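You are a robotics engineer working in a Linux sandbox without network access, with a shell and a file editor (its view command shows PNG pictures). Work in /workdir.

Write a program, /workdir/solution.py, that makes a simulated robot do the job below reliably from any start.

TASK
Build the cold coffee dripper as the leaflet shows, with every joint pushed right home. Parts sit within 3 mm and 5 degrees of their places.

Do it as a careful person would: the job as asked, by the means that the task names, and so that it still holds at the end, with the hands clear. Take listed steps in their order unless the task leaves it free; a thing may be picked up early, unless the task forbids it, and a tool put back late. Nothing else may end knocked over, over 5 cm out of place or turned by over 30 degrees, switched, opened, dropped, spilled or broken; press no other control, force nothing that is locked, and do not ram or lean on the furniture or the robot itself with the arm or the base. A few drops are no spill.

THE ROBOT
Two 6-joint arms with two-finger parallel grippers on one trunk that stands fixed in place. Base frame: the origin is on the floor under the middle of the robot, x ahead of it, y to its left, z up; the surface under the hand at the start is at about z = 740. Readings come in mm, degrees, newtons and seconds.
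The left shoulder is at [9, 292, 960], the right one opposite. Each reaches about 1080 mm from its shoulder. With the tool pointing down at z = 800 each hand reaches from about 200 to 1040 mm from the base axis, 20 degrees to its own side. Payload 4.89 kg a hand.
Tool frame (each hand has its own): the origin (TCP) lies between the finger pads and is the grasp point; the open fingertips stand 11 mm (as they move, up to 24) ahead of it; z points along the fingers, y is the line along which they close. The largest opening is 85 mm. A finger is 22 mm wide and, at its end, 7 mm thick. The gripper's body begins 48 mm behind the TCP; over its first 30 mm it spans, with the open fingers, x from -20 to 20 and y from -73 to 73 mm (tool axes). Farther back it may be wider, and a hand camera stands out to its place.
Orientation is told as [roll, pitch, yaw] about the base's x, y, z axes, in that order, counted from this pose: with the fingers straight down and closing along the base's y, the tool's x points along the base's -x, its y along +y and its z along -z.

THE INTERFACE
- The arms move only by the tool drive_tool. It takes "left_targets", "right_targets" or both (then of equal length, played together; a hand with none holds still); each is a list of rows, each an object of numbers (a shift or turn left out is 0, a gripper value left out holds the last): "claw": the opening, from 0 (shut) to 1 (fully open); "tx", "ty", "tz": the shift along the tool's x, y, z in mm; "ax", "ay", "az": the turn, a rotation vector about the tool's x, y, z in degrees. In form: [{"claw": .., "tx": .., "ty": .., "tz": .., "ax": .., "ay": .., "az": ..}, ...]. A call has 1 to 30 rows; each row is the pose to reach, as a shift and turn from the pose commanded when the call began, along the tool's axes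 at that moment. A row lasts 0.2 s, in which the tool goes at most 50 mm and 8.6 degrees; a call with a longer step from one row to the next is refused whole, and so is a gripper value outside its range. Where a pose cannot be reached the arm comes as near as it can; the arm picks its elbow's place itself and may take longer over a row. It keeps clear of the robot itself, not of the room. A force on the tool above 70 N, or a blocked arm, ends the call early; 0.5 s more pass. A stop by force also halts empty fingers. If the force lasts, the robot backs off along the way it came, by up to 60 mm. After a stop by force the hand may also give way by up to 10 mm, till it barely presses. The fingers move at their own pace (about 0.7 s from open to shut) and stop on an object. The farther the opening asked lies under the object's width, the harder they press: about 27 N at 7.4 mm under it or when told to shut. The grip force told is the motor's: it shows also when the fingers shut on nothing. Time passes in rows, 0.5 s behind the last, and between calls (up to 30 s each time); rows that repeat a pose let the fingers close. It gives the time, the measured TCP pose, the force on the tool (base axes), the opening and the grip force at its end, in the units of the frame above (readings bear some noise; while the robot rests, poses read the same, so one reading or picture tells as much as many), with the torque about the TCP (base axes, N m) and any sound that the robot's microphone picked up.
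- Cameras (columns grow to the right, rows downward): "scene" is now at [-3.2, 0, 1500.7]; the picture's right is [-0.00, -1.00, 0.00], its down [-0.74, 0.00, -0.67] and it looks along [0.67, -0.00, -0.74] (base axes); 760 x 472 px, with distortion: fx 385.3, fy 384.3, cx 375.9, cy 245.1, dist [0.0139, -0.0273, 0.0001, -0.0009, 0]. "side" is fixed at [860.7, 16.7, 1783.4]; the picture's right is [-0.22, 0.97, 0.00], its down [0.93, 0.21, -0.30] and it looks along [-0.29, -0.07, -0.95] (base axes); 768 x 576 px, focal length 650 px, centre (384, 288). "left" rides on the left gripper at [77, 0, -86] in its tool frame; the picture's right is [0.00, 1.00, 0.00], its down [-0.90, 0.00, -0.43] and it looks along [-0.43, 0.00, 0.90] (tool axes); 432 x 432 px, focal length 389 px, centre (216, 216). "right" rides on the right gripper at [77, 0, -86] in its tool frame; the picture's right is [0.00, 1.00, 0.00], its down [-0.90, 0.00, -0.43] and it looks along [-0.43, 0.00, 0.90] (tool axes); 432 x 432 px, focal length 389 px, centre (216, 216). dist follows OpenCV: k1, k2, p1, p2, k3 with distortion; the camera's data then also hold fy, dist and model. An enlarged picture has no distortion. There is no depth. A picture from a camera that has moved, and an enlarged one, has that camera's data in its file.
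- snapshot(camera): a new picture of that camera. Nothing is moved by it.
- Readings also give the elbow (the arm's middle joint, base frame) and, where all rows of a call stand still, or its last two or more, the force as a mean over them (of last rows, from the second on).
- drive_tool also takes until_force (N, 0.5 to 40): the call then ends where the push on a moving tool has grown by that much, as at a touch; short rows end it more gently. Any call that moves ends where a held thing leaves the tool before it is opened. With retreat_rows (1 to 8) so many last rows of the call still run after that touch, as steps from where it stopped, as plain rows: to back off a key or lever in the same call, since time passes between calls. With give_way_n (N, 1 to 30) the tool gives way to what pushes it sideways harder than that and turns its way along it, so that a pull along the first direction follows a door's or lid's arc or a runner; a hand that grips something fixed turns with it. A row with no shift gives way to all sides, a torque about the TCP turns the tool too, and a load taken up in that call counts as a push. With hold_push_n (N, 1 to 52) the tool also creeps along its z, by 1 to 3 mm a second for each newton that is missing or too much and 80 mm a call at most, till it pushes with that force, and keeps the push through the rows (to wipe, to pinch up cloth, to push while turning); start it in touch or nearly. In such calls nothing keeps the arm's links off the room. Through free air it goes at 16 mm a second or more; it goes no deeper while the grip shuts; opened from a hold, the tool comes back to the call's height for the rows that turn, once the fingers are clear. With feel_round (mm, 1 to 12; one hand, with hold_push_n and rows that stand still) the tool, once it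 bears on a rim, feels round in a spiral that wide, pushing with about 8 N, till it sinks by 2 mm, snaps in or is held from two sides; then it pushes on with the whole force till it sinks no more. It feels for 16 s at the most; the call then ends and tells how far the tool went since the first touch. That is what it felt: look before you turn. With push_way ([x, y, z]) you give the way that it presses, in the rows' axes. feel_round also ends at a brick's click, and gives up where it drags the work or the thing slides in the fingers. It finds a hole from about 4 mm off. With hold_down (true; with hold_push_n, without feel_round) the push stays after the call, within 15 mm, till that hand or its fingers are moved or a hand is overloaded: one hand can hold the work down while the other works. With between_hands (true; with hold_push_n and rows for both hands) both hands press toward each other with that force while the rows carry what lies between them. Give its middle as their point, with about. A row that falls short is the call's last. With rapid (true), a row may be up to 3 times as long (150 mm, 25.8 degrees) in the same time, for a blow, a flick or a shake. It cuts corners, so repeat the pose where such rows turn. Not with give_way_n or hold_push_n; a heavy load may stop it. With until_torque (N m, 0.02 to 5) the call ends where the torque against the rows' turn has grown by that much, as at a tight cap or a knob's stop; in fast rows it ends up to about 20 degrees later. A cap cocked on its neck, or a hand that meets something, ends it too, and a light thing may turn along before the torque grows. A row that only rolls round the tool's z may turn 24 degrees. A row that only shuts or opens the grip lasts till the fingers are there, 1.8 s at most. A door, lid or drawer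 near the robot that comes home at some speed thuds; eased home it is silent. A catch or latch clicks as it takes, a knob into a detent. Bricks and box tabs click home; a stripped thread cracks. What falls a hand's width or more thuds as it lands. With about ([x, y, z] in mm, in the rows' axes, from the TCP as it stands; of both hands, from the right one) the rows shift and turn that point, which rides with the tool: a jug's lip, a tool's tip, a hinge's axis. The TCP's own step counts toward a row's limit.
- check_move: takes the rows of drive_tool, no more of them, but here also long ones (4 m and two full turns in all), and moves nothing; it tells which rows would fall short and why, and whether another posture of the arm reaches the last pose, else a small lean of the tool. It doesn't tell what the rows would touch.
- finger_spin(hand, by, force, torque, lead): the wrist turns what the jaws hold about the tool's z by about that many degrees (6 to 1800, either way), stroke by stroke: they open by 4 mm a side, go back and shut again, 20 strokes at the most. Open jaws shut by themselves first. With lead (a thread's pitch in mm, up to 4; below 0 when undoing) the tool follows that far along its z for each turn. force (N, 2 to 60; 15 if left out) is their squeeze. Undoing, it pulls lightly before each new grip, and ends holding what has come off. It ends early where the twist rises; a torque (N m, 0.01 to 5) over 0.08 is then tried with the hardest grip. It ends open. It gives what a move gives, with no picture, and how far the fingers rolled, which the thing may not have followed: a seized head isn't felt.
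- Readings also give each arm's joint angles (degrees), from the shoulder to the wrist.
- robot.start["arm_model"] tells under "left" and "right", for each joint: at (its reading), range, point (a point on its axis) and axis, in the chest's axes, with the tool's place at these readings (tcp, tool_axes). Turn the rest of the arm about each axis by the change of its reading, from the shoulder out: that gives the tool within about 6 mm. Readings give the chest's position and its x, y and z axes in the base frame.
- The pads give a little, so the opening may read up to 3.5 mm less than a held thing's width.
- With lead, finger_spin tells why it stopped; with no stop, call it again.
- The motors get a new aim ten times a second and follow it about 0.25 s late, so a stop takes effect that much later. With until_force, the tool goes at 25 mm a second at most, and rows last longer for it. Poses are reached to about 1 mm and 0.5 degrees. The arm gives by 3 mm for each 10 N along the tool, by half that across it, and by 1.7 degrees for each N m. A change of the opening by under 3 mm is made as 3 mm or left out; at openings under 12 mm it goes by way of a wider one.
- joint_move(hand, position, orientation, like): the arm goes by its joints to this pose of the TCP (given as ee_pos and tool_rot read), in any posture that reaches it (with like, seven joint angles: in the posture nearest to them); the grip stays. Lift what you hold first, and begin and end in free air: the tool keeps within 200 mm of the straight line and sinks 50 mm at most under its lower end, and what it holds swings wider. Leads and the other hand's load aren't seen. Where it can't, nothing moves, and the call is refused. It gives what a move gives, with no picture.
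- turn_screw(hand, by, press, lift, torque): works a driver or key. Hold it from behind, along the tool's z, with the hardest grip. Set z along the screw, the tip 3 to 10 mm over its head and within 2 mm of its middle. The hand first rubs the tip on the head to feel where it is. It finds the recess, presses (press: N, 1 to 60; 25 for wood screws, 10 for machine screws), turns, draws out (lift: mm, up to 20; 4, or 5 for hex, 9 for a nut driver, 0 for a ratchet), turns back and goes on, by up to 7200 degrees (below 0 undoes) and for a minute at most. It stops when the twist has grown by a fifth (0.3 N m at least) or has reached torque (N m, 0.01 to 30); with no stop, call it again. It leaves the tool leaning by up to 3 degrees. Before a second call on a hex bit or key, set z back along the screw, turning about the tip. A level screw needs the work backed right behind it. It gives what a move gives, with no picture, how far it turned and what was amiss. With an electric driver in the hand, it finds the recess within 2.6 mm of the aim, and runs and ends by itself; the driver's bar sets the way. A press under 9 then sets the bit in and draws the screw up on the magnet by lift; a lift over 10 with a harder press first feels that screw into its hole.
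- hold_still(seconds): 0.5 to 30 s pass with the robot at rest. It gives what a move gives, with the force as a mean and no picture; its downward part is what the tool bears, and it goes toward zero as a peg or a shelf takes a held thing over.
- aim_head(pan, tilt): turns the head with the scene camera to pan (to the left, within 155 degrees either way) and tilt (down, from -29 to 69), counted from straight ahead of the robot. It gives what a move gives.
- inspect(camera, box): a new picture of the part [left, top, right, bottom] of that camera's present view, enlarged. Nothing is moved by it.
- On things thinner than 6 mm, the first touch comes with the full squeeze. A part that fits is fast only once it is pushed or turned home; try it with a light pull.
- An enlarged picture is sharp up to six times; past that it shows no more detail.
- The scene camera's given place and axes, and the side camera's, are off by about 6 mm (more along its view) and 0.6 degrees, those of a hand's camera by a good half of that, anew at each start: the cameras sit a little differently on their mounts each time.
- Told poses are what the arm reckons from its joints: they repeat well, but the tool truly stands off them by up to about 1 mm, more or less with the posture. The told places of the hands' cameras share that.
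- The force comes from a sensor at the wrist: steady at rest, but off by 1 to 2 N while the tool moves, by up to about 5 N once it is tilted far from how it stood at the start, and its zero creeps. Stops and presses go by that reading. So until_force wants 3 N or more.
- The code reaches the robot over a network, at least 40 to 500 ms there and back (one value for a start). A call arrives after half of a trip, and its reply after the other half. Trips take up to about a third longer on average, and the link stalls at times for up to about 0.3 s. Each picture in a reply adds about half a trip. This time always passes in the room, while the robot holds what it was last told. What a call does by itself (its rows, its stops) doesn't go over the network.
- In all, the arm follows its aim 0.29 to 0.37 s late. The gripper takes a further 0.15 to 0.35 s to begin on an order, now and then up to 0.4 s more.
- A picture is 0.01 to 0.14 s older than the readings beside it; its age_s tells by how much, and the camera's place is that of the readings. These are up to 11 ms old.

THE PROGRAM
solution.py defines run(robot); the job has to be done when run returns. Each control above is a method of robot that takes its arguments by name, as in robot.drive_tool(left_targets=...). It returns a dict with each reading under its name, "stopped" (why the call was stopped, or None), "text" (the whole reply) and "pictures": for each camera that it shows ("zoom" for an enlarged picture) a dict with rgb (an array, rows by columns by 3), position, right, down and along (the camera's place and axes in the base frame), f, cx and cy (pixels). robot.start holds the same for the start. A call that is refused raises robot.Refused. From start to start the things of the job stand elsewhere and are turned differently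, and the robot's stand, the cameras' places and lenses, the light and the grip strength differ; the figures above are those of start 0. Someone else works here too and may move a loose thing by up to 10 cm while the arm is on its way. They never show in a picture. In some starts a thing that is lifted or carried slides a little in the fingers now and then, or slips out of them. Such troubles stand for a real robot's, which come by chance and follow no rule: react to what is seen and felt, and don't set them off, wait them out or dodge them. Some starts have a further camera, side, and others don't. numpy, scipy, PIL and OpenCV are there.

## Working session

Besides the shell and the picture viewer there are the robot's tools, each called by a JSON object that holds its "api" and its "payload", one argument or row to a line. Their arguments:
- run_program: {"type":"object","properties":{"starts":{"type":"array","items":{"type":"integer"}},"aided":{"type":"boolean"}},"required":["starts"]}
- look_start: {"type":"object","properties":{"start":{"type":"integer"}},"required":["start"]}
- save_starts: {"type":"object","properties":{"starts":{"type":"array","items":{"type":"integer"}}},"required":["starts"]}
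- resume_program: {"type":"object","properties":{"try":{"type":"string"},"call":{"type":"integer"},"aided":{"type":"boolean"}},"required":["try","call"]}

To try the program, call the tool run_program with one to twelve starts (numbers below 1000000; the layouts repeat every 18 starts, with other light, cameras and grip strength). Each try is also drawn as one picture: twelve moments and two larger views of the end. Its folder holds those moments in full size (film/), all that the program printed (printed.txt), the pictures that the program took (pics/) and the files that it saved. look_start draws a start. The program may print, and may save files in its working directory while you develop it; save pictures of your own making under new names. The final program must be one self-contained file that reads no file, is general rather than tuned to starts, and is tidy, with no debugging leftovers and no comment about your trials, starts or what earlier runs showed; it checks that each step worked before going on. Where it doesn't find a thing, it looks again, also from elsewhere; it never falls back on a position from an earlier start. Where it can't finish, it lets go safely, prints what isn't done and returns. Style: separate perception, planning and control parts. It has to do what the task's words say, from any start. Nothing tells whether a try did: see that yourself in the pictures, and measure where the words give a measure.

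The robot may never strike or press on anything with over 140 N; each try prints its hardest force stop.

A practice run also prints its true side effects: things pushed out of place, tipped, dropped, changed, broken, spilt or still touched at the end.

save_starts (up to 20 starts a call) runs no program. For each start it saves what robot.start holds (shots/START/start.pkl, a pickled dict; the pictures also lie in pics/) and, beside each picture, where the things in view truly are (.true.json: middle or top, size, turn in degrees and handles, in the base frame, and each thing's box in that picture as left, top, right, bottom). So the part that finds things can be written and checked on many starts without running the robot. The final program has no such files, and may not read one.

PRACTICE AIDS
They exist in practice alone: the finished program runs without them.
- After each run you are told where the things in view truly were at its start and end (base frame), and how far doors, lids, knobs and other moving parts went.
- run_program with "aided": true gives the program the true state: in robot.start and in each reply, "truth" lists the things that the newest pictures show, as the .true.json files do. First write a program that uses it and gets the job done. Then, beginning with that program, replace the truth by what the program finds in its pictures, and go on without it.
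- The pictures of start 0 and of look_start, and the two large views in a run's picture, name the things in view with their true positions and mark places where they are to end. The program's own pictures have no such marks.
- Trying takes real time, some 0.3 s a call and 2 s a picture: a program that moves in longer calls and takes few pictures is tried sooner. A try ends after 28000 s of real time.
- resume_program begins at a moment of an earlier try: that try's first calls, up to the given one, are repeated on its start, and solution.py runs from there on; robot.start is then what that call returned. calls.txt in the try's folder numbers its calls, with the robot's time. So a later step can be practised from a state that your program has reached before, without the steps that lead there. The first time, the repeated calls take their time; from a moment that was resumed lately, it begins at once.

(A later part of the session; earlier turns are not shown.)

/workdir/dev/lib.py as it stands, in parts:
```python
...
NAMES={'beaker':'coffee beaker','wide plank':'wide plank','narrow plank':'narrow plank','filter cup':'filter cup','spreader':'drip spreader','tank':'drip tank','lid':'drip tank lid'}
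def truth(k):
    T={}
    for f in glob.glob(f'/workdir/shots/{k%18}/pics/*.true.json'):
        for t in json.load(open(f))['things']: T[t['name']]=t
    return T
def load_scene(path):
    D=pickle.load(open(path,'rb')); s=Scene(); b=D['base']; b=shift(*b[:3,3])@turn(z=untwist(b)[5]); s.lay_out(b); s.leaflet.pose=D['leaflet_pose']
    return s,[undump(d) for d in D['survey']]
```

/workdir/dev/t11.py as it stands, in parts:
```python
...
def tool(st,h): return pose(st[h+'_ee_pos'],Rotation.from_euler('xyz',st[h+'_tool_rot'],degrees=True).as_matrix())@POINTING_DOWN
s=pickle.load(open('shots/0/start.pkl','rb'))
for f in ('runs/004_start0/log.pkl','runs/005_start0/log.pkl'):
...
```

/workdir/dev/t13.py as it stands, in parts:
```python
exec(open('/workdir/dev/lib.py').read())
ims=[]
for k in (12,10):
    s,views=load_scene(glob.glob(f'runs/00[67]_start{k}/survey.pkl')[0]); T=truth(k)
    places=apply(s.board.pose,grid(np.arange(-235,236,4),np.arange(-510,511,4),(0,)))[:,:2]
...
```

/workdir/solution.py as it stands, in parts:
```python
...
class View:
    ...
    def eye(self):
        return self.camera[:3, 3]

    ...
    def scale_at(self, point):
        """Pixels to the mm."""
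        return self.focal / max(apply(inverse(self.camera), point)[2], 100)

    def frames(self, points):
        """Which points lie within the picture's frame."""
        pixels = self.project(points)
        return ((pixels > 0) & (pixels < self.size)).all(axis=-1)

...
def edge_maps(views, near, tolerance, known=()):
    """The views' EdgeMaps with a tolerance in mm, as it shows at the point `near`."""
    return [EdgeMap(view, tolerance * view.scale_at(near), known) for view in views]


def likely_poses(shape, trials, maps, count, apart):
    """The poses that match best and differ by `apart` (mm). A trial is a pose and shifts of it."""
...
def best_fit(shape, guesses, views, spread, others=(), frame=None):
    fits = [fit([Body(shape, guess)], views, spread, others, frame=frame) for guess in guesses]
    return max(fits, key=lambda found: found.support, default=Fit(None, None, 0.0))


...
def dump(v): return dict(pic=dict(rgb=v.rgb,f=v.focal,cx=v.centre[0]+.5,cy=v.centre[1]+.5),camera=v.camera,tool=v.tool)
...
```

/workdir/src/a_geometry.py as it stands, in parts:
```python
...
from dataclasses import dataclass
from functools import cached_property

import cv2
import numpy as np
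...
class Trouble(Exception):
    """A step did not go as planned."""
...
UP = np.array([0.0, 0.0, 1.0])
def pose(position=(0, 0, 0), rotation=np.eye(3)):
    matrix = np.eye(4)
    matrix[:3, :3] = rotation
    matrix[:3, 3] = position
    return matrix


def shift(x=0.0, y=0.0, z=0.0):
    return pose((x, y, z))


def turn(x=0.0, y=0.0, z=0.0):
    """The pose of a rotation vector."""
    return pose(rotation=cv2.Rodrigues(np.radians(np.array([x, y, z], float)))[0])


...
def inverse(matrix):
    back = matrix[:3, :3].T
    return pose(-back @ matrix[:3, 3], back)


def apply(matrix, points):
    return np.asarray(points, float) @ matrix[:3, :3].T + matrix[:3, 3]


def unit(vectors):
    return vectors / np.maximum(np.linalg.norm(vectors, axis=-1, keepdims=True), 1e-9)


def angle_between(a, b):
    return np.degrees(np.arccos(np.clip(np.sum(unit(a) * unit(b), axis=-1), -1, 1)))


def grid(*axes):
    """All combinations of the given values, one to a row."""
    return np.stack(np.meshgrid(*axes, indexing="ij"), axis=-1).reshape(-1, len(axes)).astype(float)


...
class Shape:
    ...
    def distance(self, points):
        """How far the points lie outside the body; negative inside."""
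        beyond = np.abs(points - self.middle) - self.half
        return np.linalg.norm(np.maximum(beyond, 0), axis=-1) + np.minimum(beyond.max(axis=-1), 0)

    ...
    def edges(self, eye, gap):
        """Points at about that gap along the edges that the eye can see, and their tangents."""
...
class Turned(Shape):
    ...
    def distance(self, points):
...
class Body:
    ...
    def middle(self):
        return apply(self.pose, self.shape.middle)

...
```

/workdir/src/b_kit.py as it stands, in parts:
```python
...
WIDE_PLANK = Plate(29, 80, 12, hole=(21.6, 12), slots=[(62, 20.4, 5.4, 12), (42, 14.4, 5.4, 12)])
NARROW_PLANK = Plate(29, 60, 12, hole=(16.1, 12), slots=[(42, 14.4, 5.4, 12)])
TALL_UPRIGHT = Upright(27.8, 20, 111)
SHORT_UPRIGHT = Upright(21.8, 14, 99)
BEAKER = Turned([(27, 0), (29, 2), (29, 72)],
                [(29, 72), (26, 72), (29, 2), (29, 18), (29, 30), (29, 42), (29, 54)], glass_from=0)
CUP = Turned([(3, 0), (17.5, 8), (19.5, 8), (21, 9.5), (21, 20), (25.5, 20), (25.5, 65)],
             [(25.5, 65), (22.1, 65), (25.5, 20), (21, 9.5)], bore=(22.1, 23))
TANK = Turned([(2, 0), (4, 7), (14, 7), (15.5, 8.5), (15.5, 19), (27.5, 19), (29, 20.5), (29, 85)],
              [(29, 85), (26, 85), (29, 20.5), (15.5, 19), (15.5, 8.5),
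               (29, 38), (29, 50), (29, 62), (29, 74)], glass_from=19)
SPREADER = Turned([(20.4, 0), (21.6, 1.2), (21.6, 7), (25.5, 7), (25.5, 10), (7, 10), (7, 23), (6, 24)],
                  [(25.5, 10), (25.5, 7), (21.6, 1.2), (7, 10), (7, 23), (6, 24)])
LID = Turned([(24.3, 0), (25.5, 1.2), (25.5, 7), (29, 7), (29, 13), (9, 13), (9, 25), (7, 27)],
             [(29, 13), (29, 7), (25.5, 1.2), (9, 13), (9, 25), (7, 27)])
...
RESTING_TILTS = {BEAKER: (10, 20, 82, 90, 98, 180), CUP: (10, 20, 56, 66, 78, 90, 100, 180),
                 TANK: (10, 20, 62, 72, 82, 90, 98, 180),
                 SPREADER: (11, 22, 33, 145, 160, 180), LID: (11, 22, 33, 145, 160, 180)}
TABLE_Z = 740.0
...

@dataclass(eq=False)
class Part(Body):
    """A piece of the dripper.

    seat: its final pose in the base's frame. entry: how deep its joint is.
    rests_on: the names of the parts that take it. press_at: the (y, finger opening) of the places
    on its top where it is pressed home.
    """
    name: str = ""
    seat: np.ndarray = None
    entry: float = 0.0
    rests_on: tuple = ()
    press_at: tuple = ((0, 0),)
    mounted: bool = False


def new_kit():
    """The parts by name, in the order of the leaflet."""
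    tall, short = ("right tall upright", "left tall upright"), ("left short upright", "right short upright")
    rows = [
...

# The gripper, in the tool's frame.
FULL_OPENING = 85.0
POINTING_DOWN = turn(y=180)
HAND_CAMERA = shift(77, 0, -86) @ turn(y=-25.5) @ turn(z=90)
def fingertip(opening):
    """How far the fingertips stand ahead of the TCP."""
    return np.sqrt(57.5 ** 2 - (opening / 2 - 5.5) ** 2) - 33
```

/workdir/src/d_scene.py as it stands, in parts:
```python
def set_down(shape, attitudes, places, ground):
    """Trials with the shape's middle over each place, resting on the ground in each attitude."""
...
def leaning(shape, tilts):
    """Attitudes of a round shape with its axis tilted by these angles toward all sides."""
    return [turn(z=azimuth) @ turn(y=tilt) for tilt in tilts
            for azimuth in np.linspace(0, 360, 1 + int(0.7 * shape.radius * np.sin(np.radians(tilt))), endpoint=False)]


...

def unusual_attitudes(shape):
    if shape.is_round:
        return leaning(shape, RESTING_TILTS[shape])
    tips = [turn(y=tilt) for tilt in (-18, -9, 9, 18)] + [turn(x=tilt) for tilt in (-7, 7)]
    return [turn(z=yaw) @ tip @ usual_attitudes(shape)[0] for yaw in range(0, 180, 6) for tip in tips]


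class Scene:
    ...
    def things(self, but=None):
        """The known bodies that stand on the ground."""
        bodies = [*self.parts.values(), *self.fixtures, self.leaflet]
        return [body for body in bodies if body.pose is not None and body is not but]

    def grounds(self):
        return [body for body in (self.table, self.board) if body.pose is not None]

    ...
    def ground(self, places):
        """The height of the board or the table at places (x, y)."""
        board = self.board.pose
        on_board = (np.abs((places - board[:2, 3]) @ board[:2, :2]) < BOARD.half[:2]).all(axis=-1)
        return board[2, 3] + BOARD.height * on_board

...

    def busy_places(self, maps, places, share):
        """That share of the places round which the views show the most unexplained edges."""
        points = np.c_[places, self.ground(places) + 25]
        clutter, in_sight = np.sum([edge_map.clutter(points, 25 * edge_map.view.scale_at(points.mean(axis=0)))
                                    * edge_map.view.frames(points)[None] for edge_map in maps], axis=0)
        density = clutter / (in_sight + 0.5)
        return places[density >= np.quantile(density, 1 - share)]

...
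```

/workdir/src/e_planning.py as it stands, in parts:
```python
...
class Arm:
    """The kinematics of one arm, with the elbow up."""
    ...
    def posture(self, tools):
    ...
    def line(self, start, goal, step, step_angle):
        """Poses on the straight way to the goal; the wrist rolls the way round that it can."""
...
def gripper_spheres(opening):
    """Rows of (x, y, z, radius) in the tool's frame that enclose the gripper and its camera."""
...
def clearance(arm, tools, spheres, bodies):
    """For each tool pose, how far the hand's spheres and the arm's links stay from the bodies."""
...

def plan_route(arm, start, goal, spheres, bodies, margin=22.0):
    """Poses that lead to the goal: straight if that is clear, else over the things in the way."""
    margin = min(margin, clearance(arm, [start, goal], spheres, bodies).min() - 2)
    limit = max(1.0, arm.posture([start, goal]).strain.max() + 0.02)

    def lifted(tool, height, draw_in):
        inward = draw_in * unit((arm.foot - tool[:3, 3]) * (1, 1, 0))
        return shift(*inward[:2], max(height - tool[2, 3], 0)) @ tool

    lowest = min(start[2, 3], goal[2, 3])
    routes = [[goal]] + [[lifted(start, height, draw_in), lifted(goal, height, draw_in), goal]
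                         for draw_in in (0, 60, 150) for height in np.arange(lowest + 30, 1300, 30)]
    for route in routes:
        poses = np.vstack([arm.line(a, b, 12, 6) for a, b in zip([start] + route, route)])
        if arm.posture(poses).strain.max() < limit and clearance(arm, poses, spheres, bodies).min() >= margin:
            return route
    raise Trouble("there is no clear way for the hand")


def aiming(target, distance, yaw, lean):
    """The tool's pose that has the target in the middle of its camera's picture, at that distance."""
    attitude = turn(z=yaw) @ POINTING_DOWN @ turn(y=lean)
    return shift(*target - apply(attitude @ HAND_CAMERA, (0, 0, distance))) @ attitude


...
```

View /workdir/v.png

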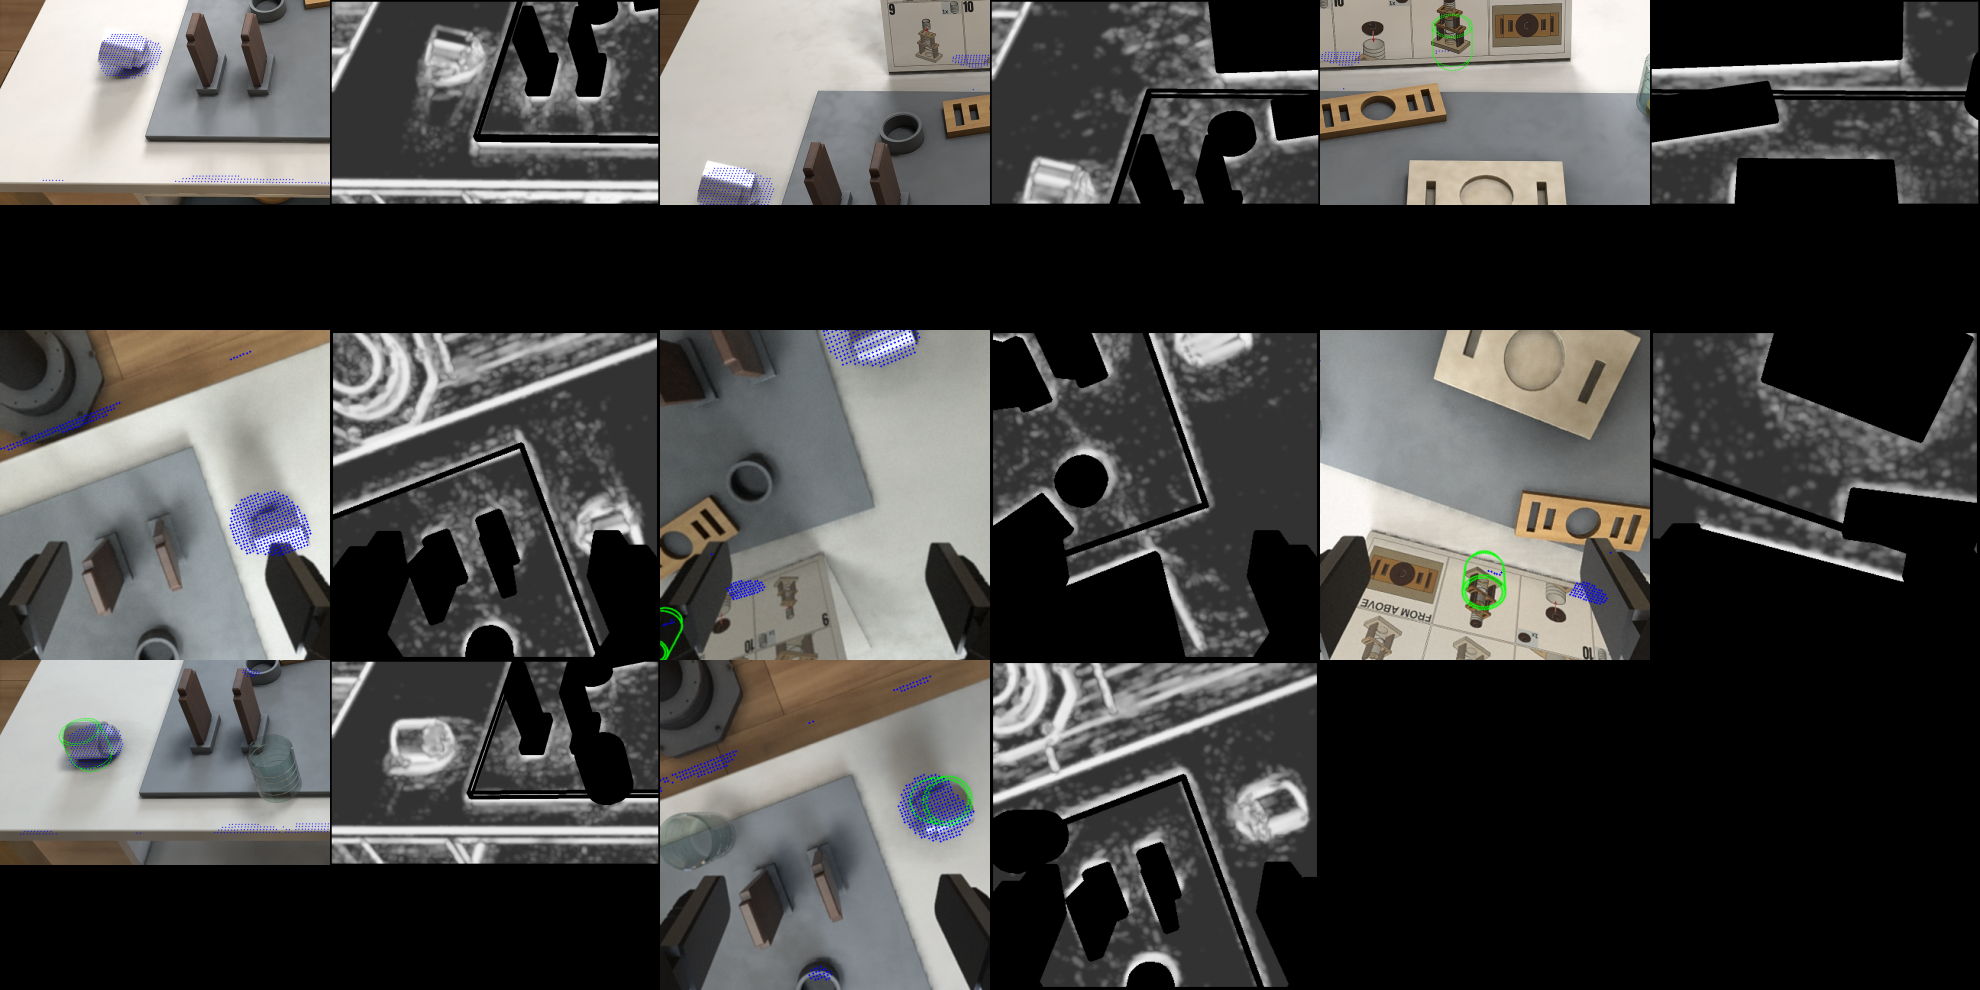

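```bash
cd /workdir && cat > dev/build.py <<'E'
"""python3 dev/build.py [hook]  -> solution.py ; without a hook, #DBG lines are stripped"""
import sys,glob
src=''.join(open(f).read() for f in sorted(glob.glob('/workdir/src/*.py')))
if len(sys.argv)==1: src=''.join(l for l in src.splitlines(True) if '#DBG' not in l)
for h in sys.argv[1:]:
    src+='\n\n'+open('/workdir/dev/hook_%s.py'%h).read()
compile(src,'solution.py','exec')
open('/workdir/solution.py','w').write(src)
E
python3 - <<'E'
s=open('/workdir/src/d_scene.py').read()
i=s.index('    def busy_places')
s=s[:i]+'''    def places_round(self, middle, half_x, half_y):
        """A fine grid of places (x, y), along the board's axes."""
        offsets = grid(np.arange(-half_x, half_x + 1, 4), np.arange(-half_y, half_y + 1, 4))
        return middle[:2] + offsets @ self.board.pose[:2, :2].T

    def busy_places(self, maps, places, others, count):
        """So many of the free places round which the views show the most unexplained edges."""
        points = np.c_[places, self.ground(places) + 25]
        clutter, in_sight = np.sum([edge_map.clutter(points, 25 * edge_map.view.scale_at(points.mean(axis=0)))
                                    * edge_map.view.frames(points)[None] for edge_map in maps], axis=0)
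        free = np.min([body.distance(points) for body in others], axis=0) > 5
        return places[np.argsort(-free.astype(float) * clutter / (in_sight + 0.5))[:count]]

    def search(self, part, views, places, attitudes, count):
        """The best Fit of a part that rests over one of the places in one of the attitudes."""
        others = self.things(but=part)
        maps = edge_maps(views, (*places.mean(axis=0), TABLE_Z + 30), 3, others + [self.board])
        trials = set_down(part.shape, attitudes, self.busy_places(maps, places, others, count), self.ground)
        return best_fit(part.shape, likely_poses(part.shape, trials, maps, 10, 4), views, (4, 4, 2, 6, 6, 6), others)

    def find(self, missing, views, places):
        """Give poses to those of the missing parts that the views show, the clearest first."""
        def overlap(part, found, other):
            return other.distance(apply(found.pose, part.shape.middle)) < 15

        for part in missing:
            part.pose = None
        for attitudes, count, enough in ((usual_attitudes, 5000, 0.65), (all_attitudes, 1500, 0.45)):
            fits, sought = {}, [part for part in missing if part.pose is None]
            while sought:
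                fits.update({part: self.search(part, views, places, attitudes(part.shape), count)
                             for part in sought if part not in fits})
                best = max(sought, key=lambda part: fits[part].support)
                note("find", attitudes.__name__, best, fits[best])  #DBG
                if fits[best].support < enough:
                    break
                best.pose = fits[best].pose
                sought.remove(best)
                fits = {part: found for part, found in fits.items()
                        if found.support > 0 and not overlap(part, found, best)}

    def refine(self, part, views):
        """The best Fit of a part that is within a centimetre of where it is thought to be."""
        others, about = self.things(but=part), shift(*part.middle)
        turns = [np.zeros(3), *(angle * axis for angle in (-5, 5) for axis in np.eye(3))]
        shifts = grid(np.arange(-10, 11, 2), np.arange(-10, 11, 2), (-3, 0, 3))
        trials = [(about @ turn(*angles) @ inverse(about) @ part.pose, shifts) for angles in turns]
        guesses = likely_poses(part.shape, trials, edge_maps(views, part.middle, 1.5), 5, 2)
        return best_fit(part.shape, [part.pose, *guesses], views, (3, 3, 2, 4, 4, 4), others)

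    def refine_held(self, part, view):
        """The best Fit of a part that may have slid or swung between the finger pads."""
        tool = view.tool
        shifts = grid(np.arange(-12, 13, 2), (0,), np.arange(-6, 17, 2)) @ tool[:3, :3].T
        trials = [(tool @ turn(y=angle) @ inverse(tool) @ part.pose, shifts) for angle in range(-21, 22, 3)]
        guesses = likely_poses(part.shape, trials, edge_maps([view], part.middle, 1.5), 5, 2)
        return best_fit(part.shape, [part.pose, *guesses], [view], (2, 0.4, 1, 0.4, 2, 0.4), frame=tool)
'''
s=s.replace('''def unusual_attitudes(shape):
    if shape.is_round:
        return leaning(shape, RESTING_TILTS[shape])
    tips = [turn(y=tilt) for tilt in (-18, -9, 9, 18)] + [turn(x=tilt) for tilt in (-7, 7)]''','''def all_attitudes(shape):
    if shape.is_round:
        return leaning(shape, (0, *RESTING_TILTS[shape]))
    tips = [turn(y=tilt) for tilt in (-18, -9, 0, 9, 18)] + [turn(x=tilt) for tilt in (-7, 7)]''')
open('/workdir/src/d_scene.py','w').write(s)

s=open('/workdir/src/b_kit.py').read()
s=s.replace('''# The gripper, in the tool's frame.''','''@dataclass
class Hold:
    """How a shape is gripped: across `width`, at `height`, with the fingertips `depth` beyond that.

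    `leans` are the angles by which the tool may lean from the part's axis about its closing line.
    """
    width: float
    height: float
    depth: float
    leans: tuple


STEEP, ANY_SLANT = (0, -12, 12), (0, -15, 15, -30, 30, -45, 45, -60, 60)
HOLDS = {BEAKER: Hold(58, 58, 20, ANY_SLANT), CUP: Hold(51, 50, 20, ANY_SLANT), TANK: Hold(58, 70, 20, ANY_SLANT),
         TALL_UPRIGHT: Hold(55.6, 88, 14, ANY_SLANT), SHORT_UPRIGHT: Hold(43.6, 76, 14, ANY_SLANT),
         WIDE_PLANK: Hold(58, 6, 4, STEEP), NARROW_PLANK: Hold(58, 6, 4, STEEP),
         SPREADER: Hold(14, 17, 5.5, STEEP), LID: Hold(18, 20, 5.5, STEEP)}

# The gripper, in the tool's frame.''')
s=s.replace("FULL_OPENING = 85.0\n","FULL_OPENING, FINGER_WIDTH = 85.0, 22.0\n")
open('/workdir/src/b_kit.py','w').write(s)

s=open('/workdir/src/e_planning.py').read()
i=s.index('def plan_route'); j=s.index('def aiming')
s=s[:i]+'''def plan_route(arm, start, goal, spheres, bodies):
    """Poses that lead to the goal: up, across at the lowest height that is clear, and down."""
    at_start, at_goal = clearance(arm, [start, goal], spheres, bodies)
    limit = max(1.0, arm.posture([start, goal]).strain.max() + 0.02)

    def lifted(tool, height, draw_in):
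        inward = draw_in * unit((arm.foot - tool[:3, 3]) * (1, 1, 0))
        return shift(*inward[:2], max(height - tool[2, 3], 0)) @ tool

    def is_clear(a, b, margin):
        poses = np.vstack([[a], arm.line(a, b, 12, 6)])
        return arm.posture(poses).strain.max() < limit and clearance(arm, poses, spheres, bodies).min() >= margin

    for margin, slack in ((22, 2), (10, 7)):
        for draw_in in (0, 60, 150):
            for height in np.arange(min(start[2, 3], goal[2, 3]), 1300, 25):
                up, over = lifted(start, height, draw_in), lifted(goal, height, draw_in)
                if (is_clear(up, over, margin) and is_clear(start, up, min(margin, at_start) - slack)
                        and is_clear(over, goal, min(margin, at_goal) - slack)):
                    return [up, over, goal]
    raise Trouble("there is no clear way for the hand")


'''+s[j:]+'''

def grip_pose(shape, yaw, lean):
    """The tool's pose in the frame of the shape that it grips."""
    hold = HOLDS[shape]
    depth = hold.depth - FINGER_WIDTH / 2 * abs(np.sin(np.radians(lean)))
    return (shift(z=hold.height) @ turn(z=yaw) @ POINTING_DOWN @ turn(y=lean)
            @ shift(z=depth - fingertip(hold.width)))


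def grip_yaws(shape):
    return np.arange(0, 360, 15) if shape.is_round else np.array([90, 270])


def equal_poses(part):
    """Poses that look the same as the part's own, to be gripped from their upper end."""
    shape, axis = part.shape, part.pose[:3, 2]
    if shape.is_round:
        level = unit(np.cross(UP, axis) + (0, 1e-6, 0))
        return [pose(part.pose[:3, 3], np.c_[np.cross(level, axis), level, axis])]
    flipped = part.pose @ shift(z=shape.height) @ turn(x=180)
    return [each for each in (part.pose, flipped) if each[2, 2] > -0.5]


def awkwardness(arm, tools, ways, spheres, things, grounds):
    """A cost for each tool pose, infinite where it cannot be reached along any of its way.

    The ways are shifts of the tool, one list for all the poses.
    """
    poses = np.array([[way(tool) for way in ways] for tool in tools])
    strain = arm.posture(poses).strain.reshape(len(tools), -1).max(axis=1)
    gap, above = (clearance(arm, poses, spheres, bodies).reshape(len(tools), -1).min(axis=1)
                  for bodies in (things, grounds))
    cost = (2 * strain ** 2 + (np.maximum(14 - gap, 0) / 5) ** 2 + np.maximum(1.5 - above, 0)
            + angle_between(tools[:, :3, 2], -UP) / 40)
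    return np.where((strain < 1) & (gap > 2) & (above > -0.5), cost, np.inf)


@dataclass
class Transfer:
    """How a part is to be moved: with which arm and finger opening, and how it is turned at its goal."""
    cost: float
    arm: Arm
    opening: float
    part_pose: np.ndarray
    grip: np.ndarray
    goal_turn: np.ndarray


STANDOFF = 75.0
RELEASE_PLAY = 14.0


def plan_transfer(arms, part, goal, things, grounds):
    """The easiest Transfer of a part to a goal pose, or None."""
    shape, hold, yaws = part.shape, HOLDS[part.shape], grip_yaws(part.shape)
    backs = [lambda tool, back=back: tool @ shift(z=-back) for back in np.linspace(0, STANDOFF, 4)]
    above = [lambda tool: shift(z=part.entry + 30) @ tool]
    options = []
    for arm, lean in product(arms, hold.leans):
        grips = np.array([grip_pose(shape, yaw, lean) for yaw in yaws])
        setting = awkwardness(arm, goal @ grips, backs + above, gripper_spheres(hold.width + RELEASE_PLAY), things, grounds)
        for start, play in product(equal_poses(part), (27, 12)):
            opening = hold.width + play
            taking = awkwardness(arm, start @ grips, backs, gripper_spheres(opening), things, grounds)
            taking[clearance(arm, start @ grips, gripper_spheres(hold.width), grounds) < 0] = np.inf
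            rolling = np.abs(arm.posture(start @ grips).roll[:, None] - arm.posture(goal @ grips).roll)
            reaching = np.linalg.norm(part.middle - arm.foot)
            costs = taking[:, None] + setting + rolling / 200 + abs(lean) / 20 + (27 - play) / 15 + reaching / 300
            take, put = np.unravel_index(np.argmin(costs), costs.shape)
            options.append(Transfer(costs[take, put], arm, opening, start, grips[take], turn(z=yaws[put] - yaws[take])))
    return min((option for option in options if np.isfinite(option.cost)), key=lambda option: option.cost, default=None)
'''
open('/workdir/src/e_planning.py','w').write(s)
s=open('/workdir/src/a_geometry.py').read()
s=s.replace("from functools import cached_property\n","from functools import cached_property\nfrom itertools import product\n")
open('/workdir/src/a_geometry.py','w').write(s)
E
cat >> dev/lib.py <<'E'
def note(*a): pass
E
cat > dev/t14.py <<'E'
exec(open('/workdir/dev/lib.py').read())
cv2.setNumThreads(1)
st=pickle.load(open('shots/0/start.pkl','rb')); arms=[Arm(h,st) for h in('left','right')]
def note(*a):
    if a[0]=='find':
        p,f=a[2:]; tr=T[NAMES[p.name]]
        e=np.linalg.norm(apply(f.pose,p.shape.middle)-tr['centre']); tilt=angle_between(f.pose[:3,2],UP)
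        if e>5 or abs(tilt-tr['tilt'])>5 or f.support<0.65: print(k,a[1][:3],f'{p.name:13s} sup {f.support:.2f} err {e:6.1f} tilt {tilt:5.1f}/{tr["tilt"]}')
for k in map(int,sys.argv[1:]):
    s,views=load_scene(glob.glob(f'runs/00[67]_start{k}/survey.pkl')[0]); T=truth(k); t=time.time()
    s.find([p for p in s.parts.values() if p.pose is None],views,s.places_round(s.board.pose[:3,3],235,510))
    pickle.dump({n:p.pose for n,p in s.parts.items()},open(f'/tmp/poses{k}.pkl','wb'))
    o=[];t1=time.time()
    for p in list(s.parts.values())[1:]:
        if p.pose is None: o.append(p.name+' MISSING'); continue
        tr=plan_transfer(arms,p,s.base.pose@p.seat,s.things(p),s.grounds())
        o.append(p.name+' NONE' if tr is None else f"{'LR'[tr.arm.sign<0]}{tr.cost:.1f}/{angle_between(tr.grip[:3,2],-UP):.0f}/{tr.opening:.0f}")
        p.pose=s.base.pose@p.seat; p.mounted=True
    print(k,f'{t1-t:.0f}s {time.time()-t1:.0f}s',' '.join(o),flush=True)
E
export OMP_NUM_THREADS=1 OPENBLAS_NUM_THREADS=1; (python3 dev/t14.py 0 1 2 3 4 7 8 > /tmp/a.txt 2>&1 &  python3 dev/t14.py 9 10 11 12 13 16 > /tmp/b.txt 2>&1; wait); cat /tmp/a.txt /tmp/b.txt
```

```text
0 usu tank          sup 0.65 err    1.0 tilt   0.2/0
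0 all tank          sup 0.65 err    1.0 tilt   0.2/0
0 all filter cup    sup 0.64 err    0.7 tilt   0.6/0
0 63s 2s L2.0/0/85 L2.2/0/83 L2.1/0/83 L2.9/0/85 L2.4/0/78 R5.5/0/41 R2.1/0/71 R2.1/0/71 R2.8/0/85 R2.6/0/85 R3.2/0/45
1 usu filter cup    sup 0.31 err   19.2 tilt   2.1/90
1 39s 2s L1.7/0/85 L1.8/0/83 L1.7/0/83 L4.7/0/70 L5.9/15/78 R5.3/0/41 R2.0/0/71 R1.9/0/71 R2.8/0/85 R2.4/0/85 R4.0/0/45
2 usu tank          sup 0.62 err    3.1 tilt   0.1/0
2 all filter cup    sup 0.64 err    3.5 tilt   0.3/0
2 all lid           sup 0.63 err    3.5 tilt  19.1/18
2 all beaker        sup 0.62 err    3.2 tilt  20.2/20
2 all tank          sup 0.62 err    2.1 tilt   0.1/0
2 all spreader      sup 0.62 err    1.0 tilt   7.7/0
2 85s 2s R2.8/0/85 L1.9/0/83 L1.8/0/83 L2.6/0/85 L1.7/0/78 R5.7/0/41 R1.8/0/71 R1.8/0/71 R2.5/0/85 R2.0/0/85 L4.3/0/45
3 23s 2s L2.2/0/85 L2.2/0/83 L2.1/0/83 L2.7/0/85 L1.8/0/78 R5.9/0/41 R2.1/0/71 R2.0/0/71 R3.1/0/85 R2.6/0/85 R3.7/0/45
4 usu spreader      sup 0.63 err    5.6 tilt   3.3/0
4 all filter cup    sup 0.62 err    3.1 tilt  98.2/96
4 all spreader      sup 0.62 err    4.3 tilt   1.4/0
4 all beaker        sup 0.61 err    2.8 tilt   1.4/0
4 all lid           sup 0.61 err    2.8 tilt   1.1/0
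4 114s 2s L1.9/0/85 L1.8/0/83 L1.7/0/83 L5.3/12/85 filter cup NONE R4.9/0/41 R1.9/0/71 R1.8/0/71 narrow plank NONE R6.8/45/85 R3.5/0/45
7 usu tank          sup 0.64 err    3.0 tilt   1.0/0
7 all tank          sup 0.64 err    3.0 tilt   1.0/0
7 all filter cup    sup 0.62 err    4.6 tilt  89.1/90
7 48s 2s L2.1/0/85 L2.0/0/83 L1.9/0/83 R2.8/0/85 L4.9/15/78 R5.6/0/41 R1.9/0/71 R1.9/0/71 R2.9/0/85 R2.4/0/85 R3.2/0/45
8 usu tank          sup 0.54 err    2.0 tilt   0.7/0
8 all tank          sup 0.54 err    2.0 tilt   0.7/0
8 51s 2s L1.9/0/85 L2.0/0/83 L1.9/0/83 L2.5/0/85 L4.6/15/78 R4.9/0/41 R2.0/0/71 R2.0/0/71 R2.9/0/85 R2.4/0/85 L3.7/0/45
9 usu beaker        sup 0.65 err    3.1 tilt   0.4/0
9 all tank          sup 0.67 err    5.9 tilt  88.8/90
9 all beaker        sup 0.65 err    3.1 tilt   0.4/0
9 74s 2s L1.8/0/85 L2.0/0/83 L2.0/0/83 L2.6/0/85 L2.3/0/78 R5.9/0/41 R2.2/0/71 R2.1/0/71 R2.4/0/85 R6.5/30/85 R4.6/0/45
10 usu tank          sup 0.59 err    2.3 tilt   0.3/0
10 all filter cup    sup 0.64 err    6.4 tilt  92.8/90
10 all tank          sup 0.59 err    2.3 tilt   0.3/0
10 56s 2s L1.9/0/85 L2.3/0/83 L2.2/0/83 L2.9/0/85 L5.4/15/78 R5.2/0/41 R2.4/0/71 R2.2/0/71 R3.9/0/85 R2.6/0/85 L3.8/0/45
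11 usu beaker        sup 0.64 err    1.4 tilt   0.6/0
11 all beaker        sup 0.64 err    1.4 tilt   0.6/0
11 46s 2s L2.1/0/85 L2.0/0/83 L2.0/0/83 R2.9/0/85 L1.6/0/78 R5.6/0/41 R2.0/0/71 R1.9/0/71 R3.1/0/85 R1.6/0/85 R3.1/0/45
12 usu tank          sup 0.61 err    2.9 tilt   1.4/0
12 all tank          sup 0.61 err    2.9 tilt   1.4/0
12 all filter cup    sup 0.49 err    6.7 tilt  69.8/66
12 63s 2s L2.4/0/85 L2.0/0/83 L1.9/0/83 L2.6/0/85 L4.2/0/78 R5.2/0/41 R2.0/0/71 R1.9/0/71 R2.8/0/85 R2.5/0/85 R3.2/0/45
13 usu spreader      sup 0.64 err    1.9 tilt   1.8/0
13 all beaker        sup 0.65 err    1.2 tilt 179.9/0
13 all spreader      sup 0.63 err    1.8 tilt   2.3/0
13 70s 2s beaker NONE L1.9/0/83 L1.9/0/83 L2.5/0/85 L2.2/0/78 R5.6/0/41 R2.0/0/71 R2.0/0/71 L2.9/0/85 R6.9/45/85 R3.2/0/45
16 usu beaker        sup 0.38 err    3.1 tilt   3.7/23
16 all beaker        sup 0.60 err    2.6 tilt  22.6/23
16 35s 2s L2.5/0/85 L1.8/0/83 L1.8/0/83 L2.5/0/85 L1.9/0/78 R6.1/0/41 R1.9/0/71 R1.8/0/71 R2.5/0/85 R2.3/0/85 R3.9/0/45
```

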